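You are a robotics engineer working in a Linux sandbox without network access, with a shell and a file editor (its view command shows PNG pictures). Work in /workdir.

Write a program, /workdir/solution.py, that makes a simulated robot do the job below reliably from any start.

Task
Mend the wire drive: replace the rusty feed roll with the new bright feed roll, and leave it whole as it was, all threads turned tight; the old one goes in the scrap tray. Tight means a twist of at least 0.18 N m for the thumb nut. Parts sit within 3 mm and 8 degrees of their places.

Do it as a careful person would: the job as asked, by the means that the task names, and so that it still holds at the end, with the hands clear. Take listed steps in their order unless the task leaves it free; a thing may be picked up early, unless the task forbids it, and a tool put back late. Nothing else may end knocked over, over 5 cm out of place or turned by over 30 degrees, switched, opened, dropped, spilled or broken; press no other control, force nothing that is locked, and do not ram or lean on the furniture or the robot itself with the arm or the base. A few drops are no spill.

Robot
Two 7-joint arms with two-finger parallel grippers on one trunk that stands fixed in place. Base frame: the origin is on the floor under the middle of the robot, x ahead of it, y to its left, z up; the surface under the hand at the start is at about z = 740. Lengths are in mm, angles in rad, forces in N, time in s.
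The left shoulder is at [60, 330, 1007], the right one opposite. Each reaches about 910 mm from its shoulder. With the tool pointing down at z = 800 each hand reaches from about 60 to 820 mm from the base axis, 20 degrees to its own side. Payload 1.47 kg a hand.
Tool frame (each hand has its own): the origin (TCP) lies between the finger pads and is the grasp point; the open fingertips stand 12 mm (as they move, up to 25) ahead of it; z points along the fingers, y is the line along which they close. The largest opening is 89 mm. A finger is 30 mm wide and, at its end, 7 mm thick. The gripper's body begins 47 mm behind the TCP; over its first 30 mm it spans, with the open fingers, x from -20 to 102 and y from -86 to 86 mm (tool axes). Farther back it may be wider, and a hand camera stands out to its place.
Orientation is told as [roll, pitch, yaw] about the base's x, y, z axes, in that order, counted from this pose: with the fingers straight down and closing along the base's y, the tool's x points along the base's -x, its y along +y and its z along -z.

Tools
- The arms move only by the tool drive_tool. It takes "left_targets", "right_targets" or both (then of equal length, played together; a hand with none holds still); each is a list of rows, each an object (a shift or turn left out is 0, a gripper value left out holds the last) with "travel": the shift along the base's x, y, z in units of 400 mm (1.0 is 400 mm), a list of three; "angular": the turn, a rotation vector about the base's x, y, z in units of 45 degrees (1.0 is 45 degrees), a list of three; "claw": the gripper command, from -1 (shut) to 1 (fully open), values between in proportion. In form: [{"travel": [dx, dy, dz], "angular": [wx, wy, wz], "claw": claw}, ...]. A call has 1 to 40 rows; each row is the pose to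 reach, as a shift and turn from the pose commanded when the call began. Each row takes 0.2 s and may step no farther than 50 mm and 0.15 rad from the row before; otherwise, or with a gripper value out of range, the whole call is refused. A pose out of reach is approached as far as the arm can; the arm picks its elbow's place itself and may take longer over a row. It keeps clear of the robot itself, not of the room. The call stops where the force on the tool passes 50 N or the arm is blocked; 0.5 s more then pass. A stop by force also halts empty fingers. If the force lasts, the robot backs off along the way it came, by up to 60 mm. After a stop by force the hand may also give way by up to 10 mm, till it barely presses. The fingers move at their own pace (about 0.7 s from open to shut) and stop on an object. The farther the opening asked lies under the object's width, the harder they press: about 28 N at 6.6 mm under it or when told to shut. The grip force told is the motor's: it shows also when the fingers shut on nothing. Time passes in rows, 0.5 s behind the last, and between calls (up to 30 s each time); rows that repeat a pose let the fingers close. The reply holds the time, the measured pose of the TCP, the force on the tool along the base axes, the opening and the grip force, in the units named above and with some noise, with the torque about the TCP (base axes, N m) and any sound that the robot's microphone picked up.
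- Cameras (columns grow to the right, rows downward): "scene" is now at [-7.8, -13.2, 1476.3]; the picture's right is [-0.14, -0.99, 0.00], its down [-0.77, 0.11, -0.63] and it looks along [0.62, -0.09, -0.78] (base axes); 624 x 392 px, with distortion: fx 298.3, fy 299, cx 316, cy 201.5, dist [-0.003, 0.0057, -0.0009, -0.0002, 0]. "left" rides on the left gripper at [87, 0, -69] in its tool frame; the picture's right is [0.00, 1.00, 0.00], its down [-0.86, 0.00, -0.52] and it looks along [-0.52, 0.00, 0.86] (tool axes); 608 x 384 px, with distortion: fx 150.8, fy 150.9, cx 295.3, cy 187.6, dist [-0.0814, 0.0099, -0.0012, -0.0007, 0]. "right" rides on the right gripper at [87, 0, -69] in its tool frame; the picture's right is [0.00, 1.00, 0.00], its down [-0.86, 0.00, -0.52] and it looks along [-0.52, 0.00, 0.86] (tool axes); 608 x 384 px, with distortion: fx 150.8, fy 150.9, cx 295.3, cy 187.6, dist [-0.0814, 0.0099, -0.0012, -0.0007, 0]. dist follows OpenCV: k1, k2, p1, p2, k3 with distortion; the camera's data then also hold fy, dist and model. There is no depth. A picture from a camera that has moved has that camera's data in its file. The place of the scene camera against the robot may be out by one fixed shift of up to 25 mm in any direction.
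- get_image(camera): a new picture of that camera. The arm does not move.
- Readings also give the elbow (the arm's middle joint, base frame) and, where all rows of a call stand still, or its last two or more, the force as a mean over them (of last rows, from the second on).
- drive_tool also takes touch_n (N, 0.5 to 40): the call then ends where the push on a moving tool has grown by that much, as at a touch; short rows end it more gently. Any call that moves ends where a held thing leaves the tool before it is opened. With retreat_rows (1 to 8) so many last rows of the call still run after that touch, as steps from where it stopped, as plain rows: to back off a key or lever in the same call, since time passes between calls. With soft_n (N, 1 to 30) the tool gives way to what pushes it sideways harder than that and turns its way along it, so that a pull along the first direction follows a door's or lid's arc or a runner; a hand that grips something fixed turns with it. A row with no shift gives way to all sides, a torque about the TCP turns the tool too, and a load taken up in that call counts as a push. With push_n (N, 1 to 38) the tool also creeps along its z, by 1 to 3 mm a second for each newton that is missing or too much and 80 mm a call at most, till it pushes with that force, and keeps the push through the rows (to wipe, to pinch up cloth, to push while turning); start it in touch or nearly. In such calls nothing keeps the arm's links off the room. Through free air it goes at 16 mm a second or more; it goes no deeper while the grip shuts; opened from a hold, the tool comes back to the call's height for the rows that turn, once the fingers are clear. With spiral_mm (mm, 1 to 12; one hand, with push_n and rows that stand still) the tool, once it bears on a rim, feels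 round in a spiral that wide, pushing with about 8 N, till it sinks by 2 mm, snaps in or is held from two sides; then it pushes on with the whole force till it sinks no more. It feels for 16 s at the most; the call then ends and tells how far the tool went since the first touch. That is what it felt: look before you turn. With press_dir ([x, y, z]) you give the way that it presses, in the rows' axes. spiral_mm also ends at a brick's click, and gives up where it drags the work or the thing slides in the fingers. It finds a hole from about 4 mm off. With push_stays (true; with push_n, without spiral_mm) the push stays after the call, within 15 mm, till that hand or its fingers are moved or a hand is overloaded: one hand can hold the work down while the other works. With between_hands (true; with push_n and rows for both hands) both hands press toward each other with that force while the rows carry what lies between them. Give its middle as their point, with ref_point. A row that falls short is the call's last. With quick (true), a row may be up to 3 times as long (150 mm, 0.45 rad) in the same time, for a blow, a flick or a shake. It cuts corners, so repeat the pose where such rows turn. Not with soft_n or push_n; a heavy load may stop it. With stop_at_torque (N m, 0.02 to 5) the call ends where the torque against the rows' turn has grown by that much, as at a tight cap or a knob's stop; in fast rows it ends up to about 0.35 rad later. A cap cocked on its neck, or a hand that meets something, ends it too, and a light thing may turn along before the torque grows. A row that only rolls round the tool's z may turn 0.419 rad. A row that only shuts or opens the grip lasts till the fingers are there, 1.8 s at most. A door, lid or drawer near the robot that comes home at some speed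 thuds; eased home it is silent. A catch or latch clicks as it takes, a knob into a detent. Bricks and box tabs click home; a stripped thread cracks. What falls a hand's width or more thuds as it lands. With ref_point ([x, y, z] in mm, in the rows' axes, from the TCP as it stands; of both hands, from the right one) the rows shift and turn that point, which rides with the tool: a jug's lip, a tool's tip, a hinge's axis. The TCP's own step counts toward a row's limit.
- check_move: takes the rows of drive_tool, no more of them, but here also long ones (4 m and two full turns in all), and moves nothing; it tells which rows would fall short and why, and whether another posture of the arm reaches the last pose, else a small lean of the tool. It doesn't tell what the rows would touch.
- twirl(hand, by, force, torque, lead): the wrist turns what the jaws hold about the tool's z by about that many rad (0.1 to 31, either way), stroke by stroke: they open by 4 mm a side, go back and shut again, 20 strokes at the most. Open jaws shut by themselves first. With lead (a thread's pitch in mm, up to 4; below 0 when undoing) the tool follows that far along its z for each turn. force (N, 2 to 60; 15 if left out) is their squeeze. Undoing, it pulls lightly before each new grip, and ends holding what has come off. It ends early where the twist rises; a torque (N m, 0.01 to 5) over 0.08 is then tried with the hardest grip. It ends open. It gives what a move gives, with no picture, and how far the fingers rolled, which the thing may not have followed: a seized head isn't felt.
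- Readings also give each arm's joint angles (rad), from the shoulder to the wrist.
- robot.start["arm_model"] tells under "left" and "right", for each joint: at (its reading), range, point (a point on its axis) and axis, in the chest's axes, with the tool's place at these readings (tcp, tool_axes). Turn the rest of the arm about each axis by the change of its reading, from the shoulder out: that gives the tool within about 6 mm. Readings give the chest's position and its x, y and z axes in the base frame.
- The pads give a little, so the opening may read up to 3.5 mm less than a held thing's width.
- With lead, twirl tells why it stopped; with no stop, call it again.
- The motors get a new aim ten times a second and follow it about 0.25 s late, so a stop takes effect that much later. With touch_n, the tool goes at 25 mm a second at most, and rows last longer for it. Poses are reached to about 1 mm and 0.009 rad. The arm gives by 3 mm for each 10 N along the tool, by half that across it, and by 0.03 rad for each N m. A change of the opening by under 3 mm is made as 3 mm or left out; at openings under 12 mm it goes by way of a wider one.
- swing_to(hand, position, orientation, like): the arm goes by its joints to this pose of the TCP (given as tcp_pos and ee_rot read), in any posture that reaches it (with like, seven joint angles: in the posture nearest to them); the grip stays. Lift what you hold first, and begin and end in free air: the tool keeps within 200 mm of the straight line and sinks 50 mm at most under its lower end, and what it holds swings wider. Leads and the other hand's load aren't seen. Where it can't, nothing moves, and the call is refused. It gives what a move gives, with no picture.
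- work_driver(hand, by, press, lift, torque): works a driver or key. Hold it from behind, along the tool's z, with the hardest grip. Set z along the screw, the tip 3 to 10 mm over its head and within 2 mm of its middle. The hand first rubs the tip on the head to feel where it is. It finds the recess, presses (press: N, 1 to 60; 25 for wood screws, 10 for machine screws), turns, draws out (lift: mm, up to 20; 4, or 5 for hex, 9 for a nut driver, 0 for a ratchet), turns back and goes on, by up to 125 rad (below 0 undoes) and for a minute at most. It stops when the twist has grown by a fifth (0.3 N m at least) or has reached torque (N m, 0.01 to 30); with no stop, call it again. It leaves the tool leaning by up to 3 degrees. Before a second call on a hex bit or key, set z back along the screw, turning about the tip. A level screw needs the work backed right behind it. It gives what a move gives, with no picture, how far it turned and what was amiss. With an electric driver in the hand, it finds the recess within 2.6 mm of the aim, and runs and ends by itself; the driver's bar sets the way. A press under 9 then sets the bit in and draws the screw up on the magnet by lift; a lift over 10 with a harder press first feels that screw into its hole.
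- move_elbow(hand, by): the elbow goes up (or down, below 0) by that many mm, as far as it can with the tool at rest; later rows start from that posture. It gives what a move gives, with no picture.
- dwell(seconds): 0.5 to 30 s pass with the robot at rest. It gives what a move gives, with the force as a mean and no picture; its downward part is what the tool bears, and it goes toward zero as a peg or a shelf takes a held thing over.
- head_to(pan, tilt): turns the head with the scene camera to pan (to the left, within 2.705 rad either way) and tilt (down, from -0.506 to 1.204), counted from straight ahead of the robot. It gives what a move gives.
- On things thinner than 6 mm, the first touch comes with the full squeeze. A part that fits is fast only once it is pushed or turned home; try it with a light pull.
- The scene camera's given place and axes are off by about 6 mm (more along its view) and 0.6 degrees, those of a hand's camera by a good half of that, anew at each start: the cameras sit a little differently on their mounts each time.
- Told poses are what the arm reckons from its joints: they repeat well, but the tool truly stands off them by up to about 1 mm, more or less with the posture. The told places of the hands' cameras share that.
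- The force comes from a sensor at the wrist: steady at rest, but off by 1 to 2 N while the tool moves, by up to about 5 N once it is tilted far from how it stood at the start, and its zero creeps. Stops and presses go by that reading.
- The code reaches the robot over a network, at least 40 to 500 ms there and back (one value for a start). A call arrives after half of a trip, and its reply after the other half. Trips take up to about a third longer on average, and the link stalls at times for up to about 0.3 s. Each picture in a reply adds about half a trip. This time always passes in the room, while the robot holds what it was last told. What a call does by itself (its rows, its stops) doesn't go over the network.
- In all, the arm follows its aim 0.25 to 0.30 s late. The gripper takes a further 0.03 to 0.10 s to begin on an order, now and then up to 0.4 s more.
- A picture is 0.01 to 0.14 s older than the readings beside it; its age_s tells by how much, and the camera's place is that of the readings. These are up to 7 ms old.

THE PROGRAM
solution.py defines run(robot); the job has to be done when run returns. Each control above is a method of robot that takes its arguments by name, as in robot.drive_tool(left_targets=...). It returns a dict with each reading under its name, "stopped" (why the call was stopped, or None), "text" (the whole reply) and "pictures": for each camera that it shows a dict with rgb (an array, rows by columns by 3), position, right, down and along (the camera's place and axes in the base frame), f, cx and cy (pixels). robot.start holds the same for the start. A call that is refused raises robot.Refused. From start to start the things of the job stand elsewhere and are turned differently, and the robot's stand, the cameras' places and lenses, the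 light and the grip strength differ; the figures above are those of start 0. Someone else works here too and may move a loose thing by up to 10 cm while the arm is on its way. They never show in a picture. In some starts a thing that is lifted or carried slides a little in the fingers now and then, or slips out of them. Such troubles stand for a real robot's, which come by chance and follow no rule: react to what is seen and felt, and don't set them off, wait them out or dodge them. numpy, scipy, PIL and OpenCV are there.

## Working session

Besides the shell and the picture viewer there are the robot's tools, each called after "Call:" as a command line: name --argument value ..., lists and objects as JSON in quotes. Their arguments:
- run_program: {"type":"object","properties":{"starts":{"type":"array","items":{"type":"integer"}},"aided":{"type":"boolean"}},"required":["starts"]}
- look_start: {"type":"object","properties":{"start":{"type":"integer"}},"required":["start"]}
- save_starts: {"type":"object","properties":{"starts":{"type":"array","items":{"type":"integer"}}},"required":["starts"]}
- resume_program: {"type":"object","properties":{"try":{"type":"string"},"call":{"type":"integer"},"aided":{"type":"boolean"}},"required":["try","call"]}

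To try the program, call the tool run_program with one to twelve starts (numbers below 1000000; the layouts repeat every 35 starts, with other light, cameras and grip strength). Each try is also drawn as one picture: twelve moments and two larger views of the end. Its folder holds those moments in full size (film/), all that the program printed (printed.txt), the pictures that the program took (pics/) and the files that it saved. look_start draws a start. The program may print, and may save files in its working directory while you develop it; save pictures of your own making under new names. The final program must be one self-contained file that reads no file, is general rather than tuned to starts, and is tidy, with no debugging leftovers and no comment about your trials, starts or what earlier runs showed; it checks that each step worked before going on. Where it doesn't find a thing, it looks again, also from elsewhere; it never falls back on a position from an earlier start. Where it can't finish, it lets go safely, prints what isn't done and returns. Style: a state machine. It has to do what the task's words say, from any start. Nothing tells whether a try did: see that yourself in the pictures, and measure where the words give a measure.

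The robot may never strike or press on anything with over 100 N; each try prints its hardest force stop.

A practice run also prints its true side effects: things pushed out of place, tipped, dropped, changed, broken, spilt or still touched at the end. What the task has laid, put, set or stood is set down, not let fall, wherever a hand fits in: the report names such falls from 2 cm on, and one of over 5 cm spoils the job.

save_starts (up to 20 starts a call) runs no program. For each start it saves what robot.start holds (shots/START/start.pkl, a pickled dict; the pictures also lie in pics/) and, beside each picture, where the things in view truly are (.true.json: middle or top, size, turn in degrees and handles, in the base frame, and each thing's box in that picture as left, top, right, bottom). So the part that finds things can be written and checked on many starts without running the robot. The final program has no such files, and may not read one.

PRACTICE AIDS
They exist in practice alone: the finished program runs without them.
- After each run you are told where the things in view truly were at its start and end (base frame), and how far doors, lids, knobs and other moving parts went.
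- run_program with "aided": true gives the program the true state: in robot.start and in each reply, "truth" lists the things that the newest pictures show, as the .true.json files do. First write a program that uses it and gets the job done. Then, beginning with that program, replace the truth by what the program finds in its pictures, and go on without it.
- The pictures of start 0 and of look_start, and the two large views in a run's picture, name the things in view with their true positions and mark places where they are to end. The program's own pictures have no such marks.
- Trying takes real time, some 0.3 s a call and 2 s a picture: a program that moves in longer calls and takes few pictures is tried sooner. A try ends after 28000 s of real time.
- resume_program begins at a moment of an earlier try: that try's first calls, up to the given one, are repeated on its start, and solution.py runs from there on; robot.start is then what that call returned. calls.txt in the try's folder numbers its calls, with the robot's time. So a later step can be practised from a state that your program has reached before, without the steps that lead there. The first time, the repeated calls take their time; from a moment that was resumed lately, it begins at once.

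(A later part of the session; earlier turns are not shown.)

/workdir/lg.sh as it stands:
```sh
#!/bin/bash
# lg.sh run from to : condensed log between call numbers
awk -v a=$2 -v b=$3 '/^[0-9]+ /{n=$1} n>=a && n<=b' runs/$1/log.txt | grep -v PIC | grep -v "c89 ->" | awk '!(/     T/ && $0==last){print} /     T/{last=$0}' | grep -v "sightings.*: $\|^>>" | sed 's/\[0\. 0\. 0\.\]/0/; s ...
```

Call:
run_program --starts '[1043,1044,1045,1046,1047,1048,1049,1050,1051,1052,1053,1054]'

```text
start 1043: the program ran to its end; ended at 632 s after 314 calls; force stops 0; side effects: none; picture: runs/038_start1043/film.png
truly, at the start (base frame, mm): bright feed roll middle [668.0, 83.0, 817.0], turned -90.0 degrees; bright feed roll middle [642.0, 312.0, 747.0], turned -87.0 degrees; axle bridge middle [668.0, 50.0, 841.0], turned -90.0 degrees; thumb nut middle [668.0, 83.0, 853.0], turned -90.0 degrees; thumb nut middle [668.0, 17.0, 853.0], turned -90.0 degrees; finger guard middle [660.0, 50.0, 865.0], turned -90.0 degrees; rusty feed roll middle [668.0, 17.0, 817.0], turned -90.0 degrees; scrap top [638.0, -210.0, 744.0], turned -90.0 degrees
truly, at the end (base frame, mm): bright feed roll middle [668.0, 83.0, 817.0], turned -90.0 degrees; brass spacer middle [668.0, 83.0, 830.0], turned -90.0 degrees; bright feed roll middle [669.0, 17.0, 817.0], turned -87.0 degrees; brass spacer middle [668.0, 17.0, 830.0], turned -90.0 degrees; axle bridge middle [669.0, 50.0, 841.0], turned -90.0 degrees; thumb nut middle [668.0, 83.0, 853.0], turned 171.0 degrees; thumb nut middle [668.0, 17.0, 853.0], turned -133.0 degrees; finger guard middle [660.0, 50.0, 865.0], turned -90.0 degrees; rusty feed roll middle [638.0, -216.0, 751.0], turned -90.0 degrees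; scrap top [638.0, -210.0, 744.0], turned -90.0 degrees
gauge left 0.5 mount [ 0.72 -0.02  0.57]
left: 0

start 1044: the program ran to its end; ended at 631 s after 337 calls; force stops 0; side effects: none; picture: runs/038_start1044/film.png
truly, at the start (base frame, mm): bright feed roll middle [618.0, 33.0, 817.0], turned -90.0 degrees; bright feed roll middle [511.0, 189.0, 747.0], turned -15.0 degrees; axle bridge middle [618.0, 0.0, 841.0], turned -90.0 degrees; thumb nut middle [618.0, 33.0, 853.0], turned -90.0 degrees; thumb nut middle [618.0, -33.0, 853.0], turned -90.0 degrees; finger guard middle [610.0, 0.0, 865.0], turned -90.0 degrees; rusty feed roll middle [618.0, -33.0, 817.0], turned -90.0 degrees; scrap top [588.0, -260.0, 744.0], turned -90.0 degrees; scrap tray middle [588.0, -260.0, 755.0], turned -90.0 degrees
truly, at the end (base frame, mm): bright feed roll middle [618.0, 33.0, 817.0], turned -90.0 degrees; bright feed roll middle [618.0, -33.0, 817.0], turned -15.0 degrees; axle bridge middle [619.0, 0.0, 841.0], turned -90.0 degrees; thumb nut middle [618.0, 33.0, 853.0], turned -107.0 degrees; thumb nut middle [618.0, -33.0, 853.0], turned 163.0 degrees; finger guard middle [610.0, 0.0, 865.0], turned -90.0 degrees; rusty feed roll middle [589.0, -260.0, 751.0], turned -89.0 degrees; scrap top [588.0, -260.0, 744.0], turned -90.0 degrees; scrap tray middle [588.0, -260.0, 755.0], turned -90.0 degrees
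gauge right 0.9 mount [-2.39 -2.37  5.65]
!! 251 pick the fingers shut to 0.0 mm on the left thumb nut
  seen 268 1.46 r0 [-127, -54] y-18 z-0.7 TABLE
left: 0

start 1045: the program ran to its end; ended at 707 s after 346 calls; force stops 0; side effects: none; picture: runs/038_start1045/film.png
truly, at the start (base frame, mm): bright feed roll middle [618.0, 83.0, 817.0], turned -90.0 degrees; bright feed roll middle [597.0, 271.0, 747.0], turned -124.0 degrees; axle bridge middle [618.0, 50.0, 841.0], turned -90.0 degrees; thumb nut middle [618.0, 83.0, 853.0], turned -90.0 degrees; thumb nut middle [618.0, 17.0, 853.0], turned -90.0 degrees; finger guard middle [610.0, 50.0, 865.0], turned -90.0 degrees; rusty feed roll middle [618.0, 17.0, 817.0], turned -90.0 degrees; scrap top [588.0, -210.0, 744.0], turned -90.0 degrees
truly, at the end (base frame, mm): bright feed roll middle [618.0, 83.0, 817.0], turned -90.0 degrees; bright feed roll middle [618.0, 17.0, 817.0], turned -123.0 degrees; brass spacer middle [619.0, 17.0, 830.0], turned -90.0 degrees; axle bridge middle [619.0, 50.0, 841.0], turned -90.0 degrees; thumb nut middle [618.0, 83.0, 853.0], turned 145.0 degrees; thumb nut middle [618.0, 17.0, 853.0], turned -139.0 degrees; finger guard middle [610.0, 50.0, 865.0], turned -90.0 degrees; rusty feed roll middle [591.0, -208.0, 751.0], turned -94.0 degrees; scrap top [588.0, -210.0, 744.0], turned -90.0 degrees; scrap tray middle [588.0, -210.0, 755.0], turned -90.0 degrees
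gauge left -0.4 mount [-2.28 -0.57 -5.27]
!! 23 lay the finger guard did not meet the table where it should
  seen 45 1.20 r0 [-350, -106] y-29 z-0.2 TABLE
left: 0

start 1046: the program ran to its end; ended at 669 s after 350 calls; force stops 0; side effects: none; picture: runs/038_start1046/film.png
truly, at the start (base frame, mm): bright feed roll middle [668.0, 83.0, 817.0], turned -90.0 degrees; bright feed roll middle [584.0, 241.0, 747.0], turned 86.0 degrees; axle bridge middle [668.0, 50.0, 841.0], turned -90.0 degrees; thumb nut middle [668.0, 83.0, 853.0], turned -90.0 degrees; thumb nut middle [668.0, 17.0, 853.0], turned -90.0 degrees; finger guard middle [660.0, 50.0, 865.0], turned -90.0 degrees; rusty feed roll middle [668.0, 17.0, 817.0], turned -90.0 degrees; scrap top [638.0, -210.0, 744.0], turned -90.0 degrees
truly, at the end (base frame, mm): bright feed roll middle [668.0, 83.0, 817.0], turned -90.0 degrees; brass spacer middle [668.0, 83.0, 830.0], turned -90.0 degrees; bright feed roll middle [668.0, 18.0, 817.0], turned 171.0 degrees; brass spacer middle [668.0, 17.0, 830.0], turned -135.0 degrees; axle bridge middle [668.0, 51.0, 841.0], turned -90.0 degrees; thumb nut middle [668.0, 83.0, 853.0], turned 154.0 degrees; thumb nut middle [668.0, 17.0, 853.0], turned 172.0 degrees; finger guard middle [660.0, 50.0, 865.0], turned -90.0 degrees; rusty feed roll middle [639.0, -214.0, 751.0], turned -90.0 degrees; scrap top [638.0, -210.0, 744.0], turned -90.0 degrees
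gauge left 0.7 mount [-0.28  1.57 -3.32]
!! 187 seat the new roll has left the fingers
  seen 206 1.46 r0 [-92, 98] y1 z-0.3 TABLE
left: 0

start 1047: the program ran to its end; ended at 712 s after 362 calls; force stops 0; side effects: none; picture: runs/038_start1047/film.png
truly, at the start (base frame, mm): bright feed roll middle [668.0, -17.0, 817.0], turned -90.0 degrees; bright feed roll middle [525.0, -83.0, 747.0], turned -13.0 degrees; axle bridge middle [668.0, -50.0, 841.0], turned -90.0 degrees; thumb nut middle [668.0, -17.0, 853.0], turned -90.0 degrees; thumb nut middle [668.0, -83.0, 853.0], turned -90.0 degrees; finger guard middle [660.0, -50.0, 865.0], turned -90.0 degrees; rusty feed roll middle [668.0, -83.0, 817.0], turned -90.0 degrees; scrap top [638.0, -310.0, 744.0], turned -90.0 degrees
truly, at the end (base frame, mm): bright feed roll middle [668.0, -17.0, 817.0], turned -90.0 degrees; bright feed roll middle [668.0, -83.0, 817.0], turned -14.0 degrees; brass spacer middle [668.0, -83.0, 830.0], turned -90.0 degrees; axle bridge middle [669.0, -50.0, 841.0], turned -90.0 degrees; thumb nut middle [668.0, -17.0, 853.0], turned 170.0 degrees; thumb nut middle [668.0, -83.0, 853.0], turned 176.0 degrees; finger guard middle [660.0, -50.0, 865.0], turned -90.0 degrees; rusty feed roll middle [637.0, -311.0, 751.0], turned -90.0 degrees; scrap top [638.0, -310.0, 744.0], turned -90.0 degrees
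gauge right 0.5 mount [ 0.51 -1.03 -0.72]
!! 147 lay the axle bridge has left the fingers
  seen 174 0.69 r0 [-154, -6] y9 z0.0 ASTRAY
  seen 202 1.15 r0 [-172, -220] y12 z-1.2 TABLE
left: 0

start 1048: the program ran to its end; ended at 611 s after 294 calls; force stops 0; side effects: none; picture: runs/038_start1048/film.png
truly, at the start (base frame, mm): bright feed roll middle [618.0, -17.0, 817.0], turned -90.0 degrees; bright feed roll middle [445.0, -163.0, 747.0], turned 11.0 degrees; axle bridge middle [618.0, -50.0, 841.0], turned -90.0 degrees; thumb nut middle [618.0, -17.0, 853.0], turned -90.0 degrees; thumb nut middle [618.0, -83.0, 853.0], turned -90.0 degrees; finger guard middle [610.0, -50.0, 865.0], turned -90.0 degrees; rusty feed roll middle [618.0, -83.0, 817.0], turned -90.0 degrees; scrap top [588.0, -310.0, 744.0], turned -90.0 degrees
truly, at the end (base frame, mm): bright feed roll middle [618.0, -17.0, 817.0], turned -90.0 degrees; bright feed roll middle [618.0, -83.0, 817.0], turned 11.0 degrees; brass spacer middle [618.0, -83.0, 830.0], turned -74.0 degrees; axle bridge middle [618.0, -50.0, 841.0], turned -90.0 degrees; thumb nut middle [618.0, -17.0, 853.0], turned -138.0 degrees; thumb nut middle [618.0, -83.0, 853.0], turned 159.0 degrees; finger guard middle [610.0, -50.0, 865.0], turned -90.0 degrees; rusty feed roll middle [589.0, -311.0, 751.0], turned -90.0 degrees; scrap top [588.0, -310.0, 744.0], turned -90.0 degrees; scrap tray middle [588.0, -310.0, 755.0], turned -90.0 degrees
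gauge right 0.8 mount [1.2  3.06 0.6 ]
left: 0

start 1049: the program ran to its end; ended at 673 s after 324 calls; force stops 0; side effects: none; picture: runs/038_start1049/film.png
truly, at the start (base frame, mm): bright feed roll middle [618.0, 33.0, 817.0], turned -90.0 degrees; bright feed roll middle [628.0, 186.0, 747.0], turned 98.0 degrees; axle bridge middle [618.0, 0.0, 841.0], turned -90.0 degrees; thumb nut middle [618.0, 33.0, 853.0], turned -90.0 degrees; thumb nut middle [618.0, -33.0, 853.0], turned -90.0 degrees; finger guard middle [610.0, 0.0, 865.0], turned -90.0 degrees; rusty feed roll middle [618.0, -33.0, 817.0], turned -90.0 degrees; scrap top [588.0, -260.0, 744.0], turned -90.0 degrees
truly, at the end (base frame, mm): bright feed roll middle [618.0, 33.0, 817.0], turned -90.0 degrees; brass spacer middle [618.0, 33.0, 830.0], turned -90.0 degrees; bright feed roll middle [618.0, -32.0, 817.0], turned 142.0 degrees; brass spacer middle [618.0, -33.0, 830.0], turned -90.0 degrees; axle bridge middle [618.0, 0.0, 841.0], turned -90.0 degrees; thumb nut middle [618.0, 33.0, 853.0], turned 174.0 degrees; thumb nut middle [618.0, -33.0, 853.0], turned 174.0 degrees; finger guard middle [610.0, 0.0, 865.0], turned -90.0 degrees; rusty feed roll middle [588.0, -262.0, 751.0], turned -45.0 degrees; scrap top [588.0, -260.0, 744.0], turned -90.0 degrees; scrap tray middle [588.0, -260.0, 755.0], turned -90.0 degrees
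gauge left 0.7 mount [0.82 0.46 0.46]
left: 0

start 1050: the program ran to its end; ended at 597 s after 314 calls; force stops 0; side effects: none; picture: runs/038_start1050/film.png
truly, at the start (base frame, mm): bright feed roll middle [618.0, 83.0, 817.0], turned -90.0 degrees; bright feed roll middle [487.0, 140.0, 747.0], turned -28.0 degrees; axle bridge middle [618.0, 50.0, 841.0], turned -90.0 degrees; thumb nut middle [618.0, 83.0, 853.0], turned -90.0 degrees; thumb nut middle [618.0, 17.0, 853.0], turned -90.0 degrees; finger guard middle [610.0, 50.0, 865.0], turned -90.0 degrees; rusty feed roll middle [618.0, 17.0, 817.0], turned -90.0 degrees; scrap top [588.0, -210.0, 744.0], turned -90.0 degrees
truly, at the end (base frame, mm): bright feed roll middle [618.0, 83.0, 817.0], turned -90.0 degrees; brass spacer middle [618.0, 83.0, 830.0], turned -90.0 degrees; bright feed roll middle [618.0, 17.0, 817.0], turned -28.0 degrees; brass spacer middle [618.0, 17.0, 830.0], turned -90.0 degrees; axle bridge middle [619.0, 50.0, 841.0], turned -90.0 degrees; thumb nut middle [618.0, 83.0, 853.0], turned -153.0 degrees; thumb nut middle [618.0, 17.0, 853.0], turned -133.0 degrees; finger guard middle [610.0, 50.0, 865.0], turned -90.0 degrees; rusty feed roll middle [586.0, -210.0, 751.0], turned -45.0 degrees; scrap top [588.0, -210.0, 744.0], turned -90.0 degrees; scrap tray middle [588.0, -210.0, 755.0], turned -90.0 degrees
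gauge left 0.4 mount [-1.03 -0.54 -7.1 ]
left: 0

start 1051: the program ran to its end; ended at 730 s after 369 calls; force stops 0; side effects: none; picture: runs/038_start1051/film.png
truly, at the start (base frame, mm): bright feed roll middle [668.0, 133.0, 817.0], turned -90.0 degrees; bright feed roll middle [485.0, 234.0, 747.0], turned 111.0 degrees; axle bridge middle [668.0, 100.0, 841.0], turned -90.0 degrees; thumb nut middle [668.0, 133.0, 853.0], turned -90.0 degrees; thumb nut middle [668.0, 67.0, 853.0], turned -90.0 degrees; finger guard middle [660.0, 100.0, 865.0], turned -90.0 degrees; rusty feed roll middle [668.0, 67.0, 817.0], turned -90.0 degrees; scrap top [638.0, -160.0, 744.0], turned -90.0 degrees; scrap tray middle [638.0, -160.0, 755.0], turned -90.0 degrees
truly, at the end (base frame, mm): bright feed roll middle [668.0, 133.0, 817.0], turned -90.0 degrees; brass spacer middle [668.0, 133.0, 830.0], turned -90.0 degrees; bright feed roll middle [668.0, 67.0, 817.0], turned 111.0 degrees; brass spacer middle [668.0, 67.0, 830.0], turned -179.0 degrees; axle bridge middle [669.0, 99.0, 841.0], turned -90.0 degrees; thumb nut middle [668.0, 133.0, 853.0], turned -148.0 degrees; thumb nut middle [668.0, 67.0, 853.0], turned 175.0 degrees; finger guard middle [660.0, 100.0, 865.0], turned -90.0 degrees; rusty feed roll middle [641.0, -162.0, 751.0], turned -45.0 degrees; scrap top [638.0, -160.0, 744.0], turned -90.0 degrees
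gauge left -0.1 mount [-1.71  1.85 -2.55]
!! 187 pick the fingers shut to 0.0 mm on the spacer
  seen 204 1.29 r0 [-161, -119] y0 z-0.9 ASTRAY
  seen 230 1.27 r0 [-154, -196] y-112 z-0.9 TABLE
left: 0

start 1052: the program ran to its end; ended at 641 s after 322 calls; force stops 0; side effects: none; picture: runs/038_start1052/film.png
truly, at the start (base frame, mm): bright feed roll middle [668.0, 83.0, 817.0], turned -90.0 degrees; bright feed roll middle [504.0, 161.0, 747.0], turned 137.0 degrees; axle bridge middle [668.0, 50.0, 841.0], turned -90.0 degrees; thumb nut middle [668.0, 83.0, 853.0], turned -90.0 degrees; thumb nut middle [668.0, 17.0, 853.0], turned -90.0 degrees; finger guard middle [660.0, 50.0, 865.0], turned -90.0 degrees; rusty feed roll middle [668.0, 17.0, 817.0], turned -90.0 degrees; scrap top [638.0, -210.0, 744.0], turned -90.0 degrees
truly, at the end (base frame, mm): bright feed roll middle [668.0, 83.0, 817.0], turned -90.0 degrees; brass spacer middle [668.0, 83.0, 830.0], turned -90.0 degrees; bright feed roll middle [668.0, 17.0, 817.0], turned 137.0 degrees; brass spacer middle [668.0, 17.0, 830.0], turned -83.0 degrees; axle bridge middle [669.0, 49.0, 841.0], turned -90.0 degrees; thumb nut middle [668.0, 83.0, 853.0], turned 156.0 degrees; thumb nut middle [668.0, 17.0, 853.0], turned -151.0 degrees; finger guard middle [660.0, 50.0, 865.0], turned -90.0 degrees; rusty feed roll middle [636.0, -212.0, 751.0], turned -90.0 degrees; scrap top [638.0, -210.0, 744.0], turned -90.0 degrees
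gauge left 1.3 mount [-0.44  0.27  4.53]
left: 0

start 1053: the program ran to its end; ended at 679 s after 320 calls; force stops 0; side effects: none; picture: runs/038_start1053/film.png
truly, at the start (base frame, mm): bright feed roll middle [668.0, -17.0, 817.0], turned -90.0 degrees; bright feed roll middle [528.0, -117.0, 747.0], turned -73.0 degrees; axle bridge middle [668.0, -50.0, 841.0], turned -90.0 degrees; thumb nut middle [668.0, -17.0, 853.0], turned -90.0 degrees; thumb nut middle [668.0, -83.0, 853.0], turned -90.0 degrees; finger guard middle [660.0, -50.0, 865.0], turned -90.0 degrees; rusty feed roll middle [668.0, -83.0, 817.0], turned -90.0 degrees; scrap top [638.0, -310.0, 744.0], turned -90.0 degrees
truly, at the end (base frame, mm): bright feed roll middle [668.0, -17.0, 817.0], turned -90.0 degrees; bright feed roll middle [668.0, -83.0, 817.0], turned -88.0 degrees; brass spacer middle [668.0, -83.0, 830.0], turned -98.0 degrees; axle bridge middle [669.0, -50.0, 841.0], turned -90.0 degrees; thumb nut middle [668.0, -17.0, 853.0], turned 170.0 degrees; thumb nut middle [668.0, -83.0, 853.0], turned 159.0 degrees; finger guard middle [660.0, -50.0, 865.0], turned -90.0 degrees; rusty feed roll middle [638.0, -312.0, 751.0], turned -90.0 degrees; scrap top [638.0, -310.0, 744.0], turned -90.0 degrees
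gauge right 1.0 mount [-0.13  0.93 -2.98]
left: 0

start 1054: the program ran to its end; ended at 795 s after 361 calls; force stops 0; side effects: none; picture: runs/038_start1054/film.png
truly, at the start (base frame, mm): bright feed roll middle [618.0, 33.0, 817.0], turned -90.0 degrees; bright feed roll middle [535.0, 220.0, 747.0], turned -179.0 degrees; axle bridge middle [618.0, 0.0, 841.0], turned -90.0 degrees; thumb nut middle [618.0, 33.0, 853.0], turned -90.0 degrees; thumb nut middle [618.0, -33.0, 853.0], turned -90.0 degrees; finger guard middle [610.0, 0.0, 865.0], turned -90.0 degrees; rusty feed roll middle [618.0, -33.0, 817.0], turned -90.0 degrees; scrap top [588.0, -260.0, 744.0], turned -90.0 degrees; scrap tray middle [588.0, -260.0, 755.0], turned -90.0 degrees
truly, at the end (base frame, mm): bright feed roll middle [618.0, 33.0, 817.0], turned -90.0 degrees; brass spacer middle [618.0, 33.0, 830.0], turned -90.0 degrees; bright feed roll middle [618.0, -33.0, 817.0], turned -174.0 degrees; brass spacer middle [618.0, -33.0, 830.0], turned -100.0 degrees; axle bridge middle [619.0, 1.0, 841.0], turned -90.0 degrees; thumb nut middle [618.0, 33.0, 853.0], turned 173.0 degrees; thumb nut middle [618.0, -33.0, 853.0], turned 169.0 degrees; finger guard middle [610.0, 0.0, 865.0], turned -90.0 degrees; rusty feed roll middle [586.0, -262.0, 751.0], turned -45.0 degrees; scrap top [588.0, -260.0, 744.0], turned -90.0 degrees; scrap tray middle [588.0, -260.0, 755.0], turned -90.0 degrees
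gauge left 0.3 mount [-1.39  1.51  5.17]
!! 147 lay the axle bridge has left the fingers
  seen 166 1.20 r0 [-100, 2] y-27 z-1.1 ASTRAY
  seen 192 1.12 r0 [10, 240] y-20 z-1.0 TABLE
left: 0
```

```bash
cd /workdir && ls && cat build.sh && wc -l src/*.py && ./lg.sh 038_start1045 17 46
```

```text
__pycache__
build.sh
core.py
drop.py
drop2.py
dv.py
e1.py
e2.py
e3.py
e4.py
e5.py
ed.py
fix0.npy
gauge.py
helper.py
kin.py
lg.sh
lib.py
mk.py
o.txt
pics
put.py
runs
shots
show.py
solution.py
spy.py
src
src_v1
src_v2
src_v3
src_v4
src_v5
src_v6
start0
t1.py
t10.py
t11.py
t12.py
t13.py
t14.py
t15.py
t16.py
t17.py
t18.py
t19.py
t2.py
t20.py
t21.py
t22.py
t23.py
t24.py
t25.py
t26.py
t27.pkl
t27.py
t28.py
t29.py
t3.py
t30.py
t31.py
t32.py
t33.py
t34.py
t35.py
t4.py
t5.py
t6.py
t7.py
t8.py
t9.py
tr.sh
tv.py
under.py
v
vis0.py
#!/bin/bash
# build.sh dev|final
cd /workdir
cat src/a_vision.py src/b_things.py src/c_hand.py src/d_job.py > core.py
python3 -m py_compile core.py || exit 1
if [ "$1" = final ]; then cp core.py solution.py; else
cat > solution.py <<'F'
import sys; sys.path.insert(0,'/workdir')
import core, spy
def run(robot): spy.run(core,robot)
F
echo "# $(md5sum core.py)" >> solution.py
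fi
  353 src/a_vision.py
  184 src/b_things.py
  327 src/c_hand.py
  789 src/d_job.py
 1653 total
17 L t28 1r d[0. 0. 9.] a0.00 -> [610.0, 51.0, 922.4] [-0.002, 0.0, 1.576] F [-0.2, 0.0, -0.4] Tz -0.02 w 0.0 j7 -1.1 
 offset [ 0. 0. -0.4]
## TAKE_OFF finger guard
18 L t30 1r d0 a0.00 c36 -> [610.1, 51.0, 922.6] [-0.003, 0.0, 1.576] F [0.0, 0.1, -0.4] Tz -0.02 w 36.1 j7 -1.1 
19 L t32 7r d[ 0. 0. -24.5] a0.00 touch_n=6 -> [609.9, 50.8, 898.6] [-0.002, 0.0, 1.576] F [-0.1, 0.0, -0.3] Tz 0.0 w 36.1 j7 -1.1 
20 L t33 1r d0 a0.00 c0 -> [610.0, 50.8, 898.7] [-0.003, 0.0, 1.576] F [0.3, -0.1, -0.4] Tz -0.02 w 16.0 j7 -1.1 
21 L t35 6r d[ 0. 0. 21.] a0.00 touch_n=15 -> [609.6, 50.8, 919.1] [-0.003, 0.0, 1.576] F [0.4, -0.1, -1.2] Tz -0.04 w 16.0 j7 -1.1 heard: pop
## LAY finger guard
22 L t40 19r d[-237. -30.7 -96. ] a0.00 -> [372.9, 20.0, 823.3] [0.003, 0.0, 1.574] F [0.2, -0.1, -1.1] Tz -0.01 w 16.0 j7 -0.8 
23 L t42 9r d[ 0. 0. -33.] a0.00 touch_n=3 -> [373.0, 19.9, 812.1] [0.003, 0.002, 1.576] F [-0.1, 0.1, 0.3] Tz -0.01 w 16.0 j7 -0.8  5 (left hand): TOUCH
!! TROUBLE the finger guard did not meet the table where it should
## RECOVER finger guard
24 L t45 15r d[ 0. -0. 60.] a0.00 touch_n=15 -> [373.1, 19.9, 871.8] [0.003, 0.0, 1.574] F [-0.4, -0.2, -0.7] Tz 0.0 w 16.0 j7 -0.8 
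## SET_DOWN finger guard
25 L t48 9r d[-104.8 -75.3 -21.5] a-0.51 -> [267.6, -55.3, 850.8] [0.0, 0.0, 1.063] F [0.2, -0.4, -0.7] Tz 0.0 w 16.0 j7 -1.0 
26 L t49 2r d0 a0.00 -> [267.7, -55.2, 850.8] [0.0, 0.0, 1.065] F [0.2, -0.4, -0.6] Tz -0.01 w 16.0 j7 -1.0 
27 L t52 25r d[ 0. 0. -96.1] a0.00 touch_n=3 -> [268.4, -55.6, 812.0] [0.0, 0.001, 1.063] F [0.0, 0.5, 0.0] Tz -0.02 w 16.0 j7 -0.9  12 (left hand): TOUCH
28 L t53 1r d0 a0.00 c29 -> [268.4, -55.6, 811.9] [0.0, 0.001, 1.063] F [0.2, 0.1, -0.2] Tz 0.0 w 29.1 j7 -0.9 
29 L t57 15r d[ 0. 0. 60.] a0.00 touch_n=10 -> [268.4, -55.4, 872.4] [-0.002, 0.001, 1.064] F [0.0, -0.3, -0.1] Tz -0.01 w 29.1 j7 -1.0 
## SEARCH finger guard
 sightings 6s: 1.16 r0 [-349, -106] y-29 z0.0 | 0.92 r1 [-361, -97] y-47 z0.0
 sightings 2s: 1.09 r0 [-349, -106] y-29 z0.0 | 0.91 r1 [-364, -97] y-47 z0.0
 seen 1.20 r0 [-350, -106] y-29 z-0.2 TABLE
## UNSCREW left thumb nut
46 L t89 17r d[287.7 139.3 30. ] a1.75 c39 -> [617.6, 83.8, 893.4] [0.0, 0.0, 1.574] F [-0.2, -0.2, -0.1] Tz -0.02 w 39.2 j7 -1.1 
```

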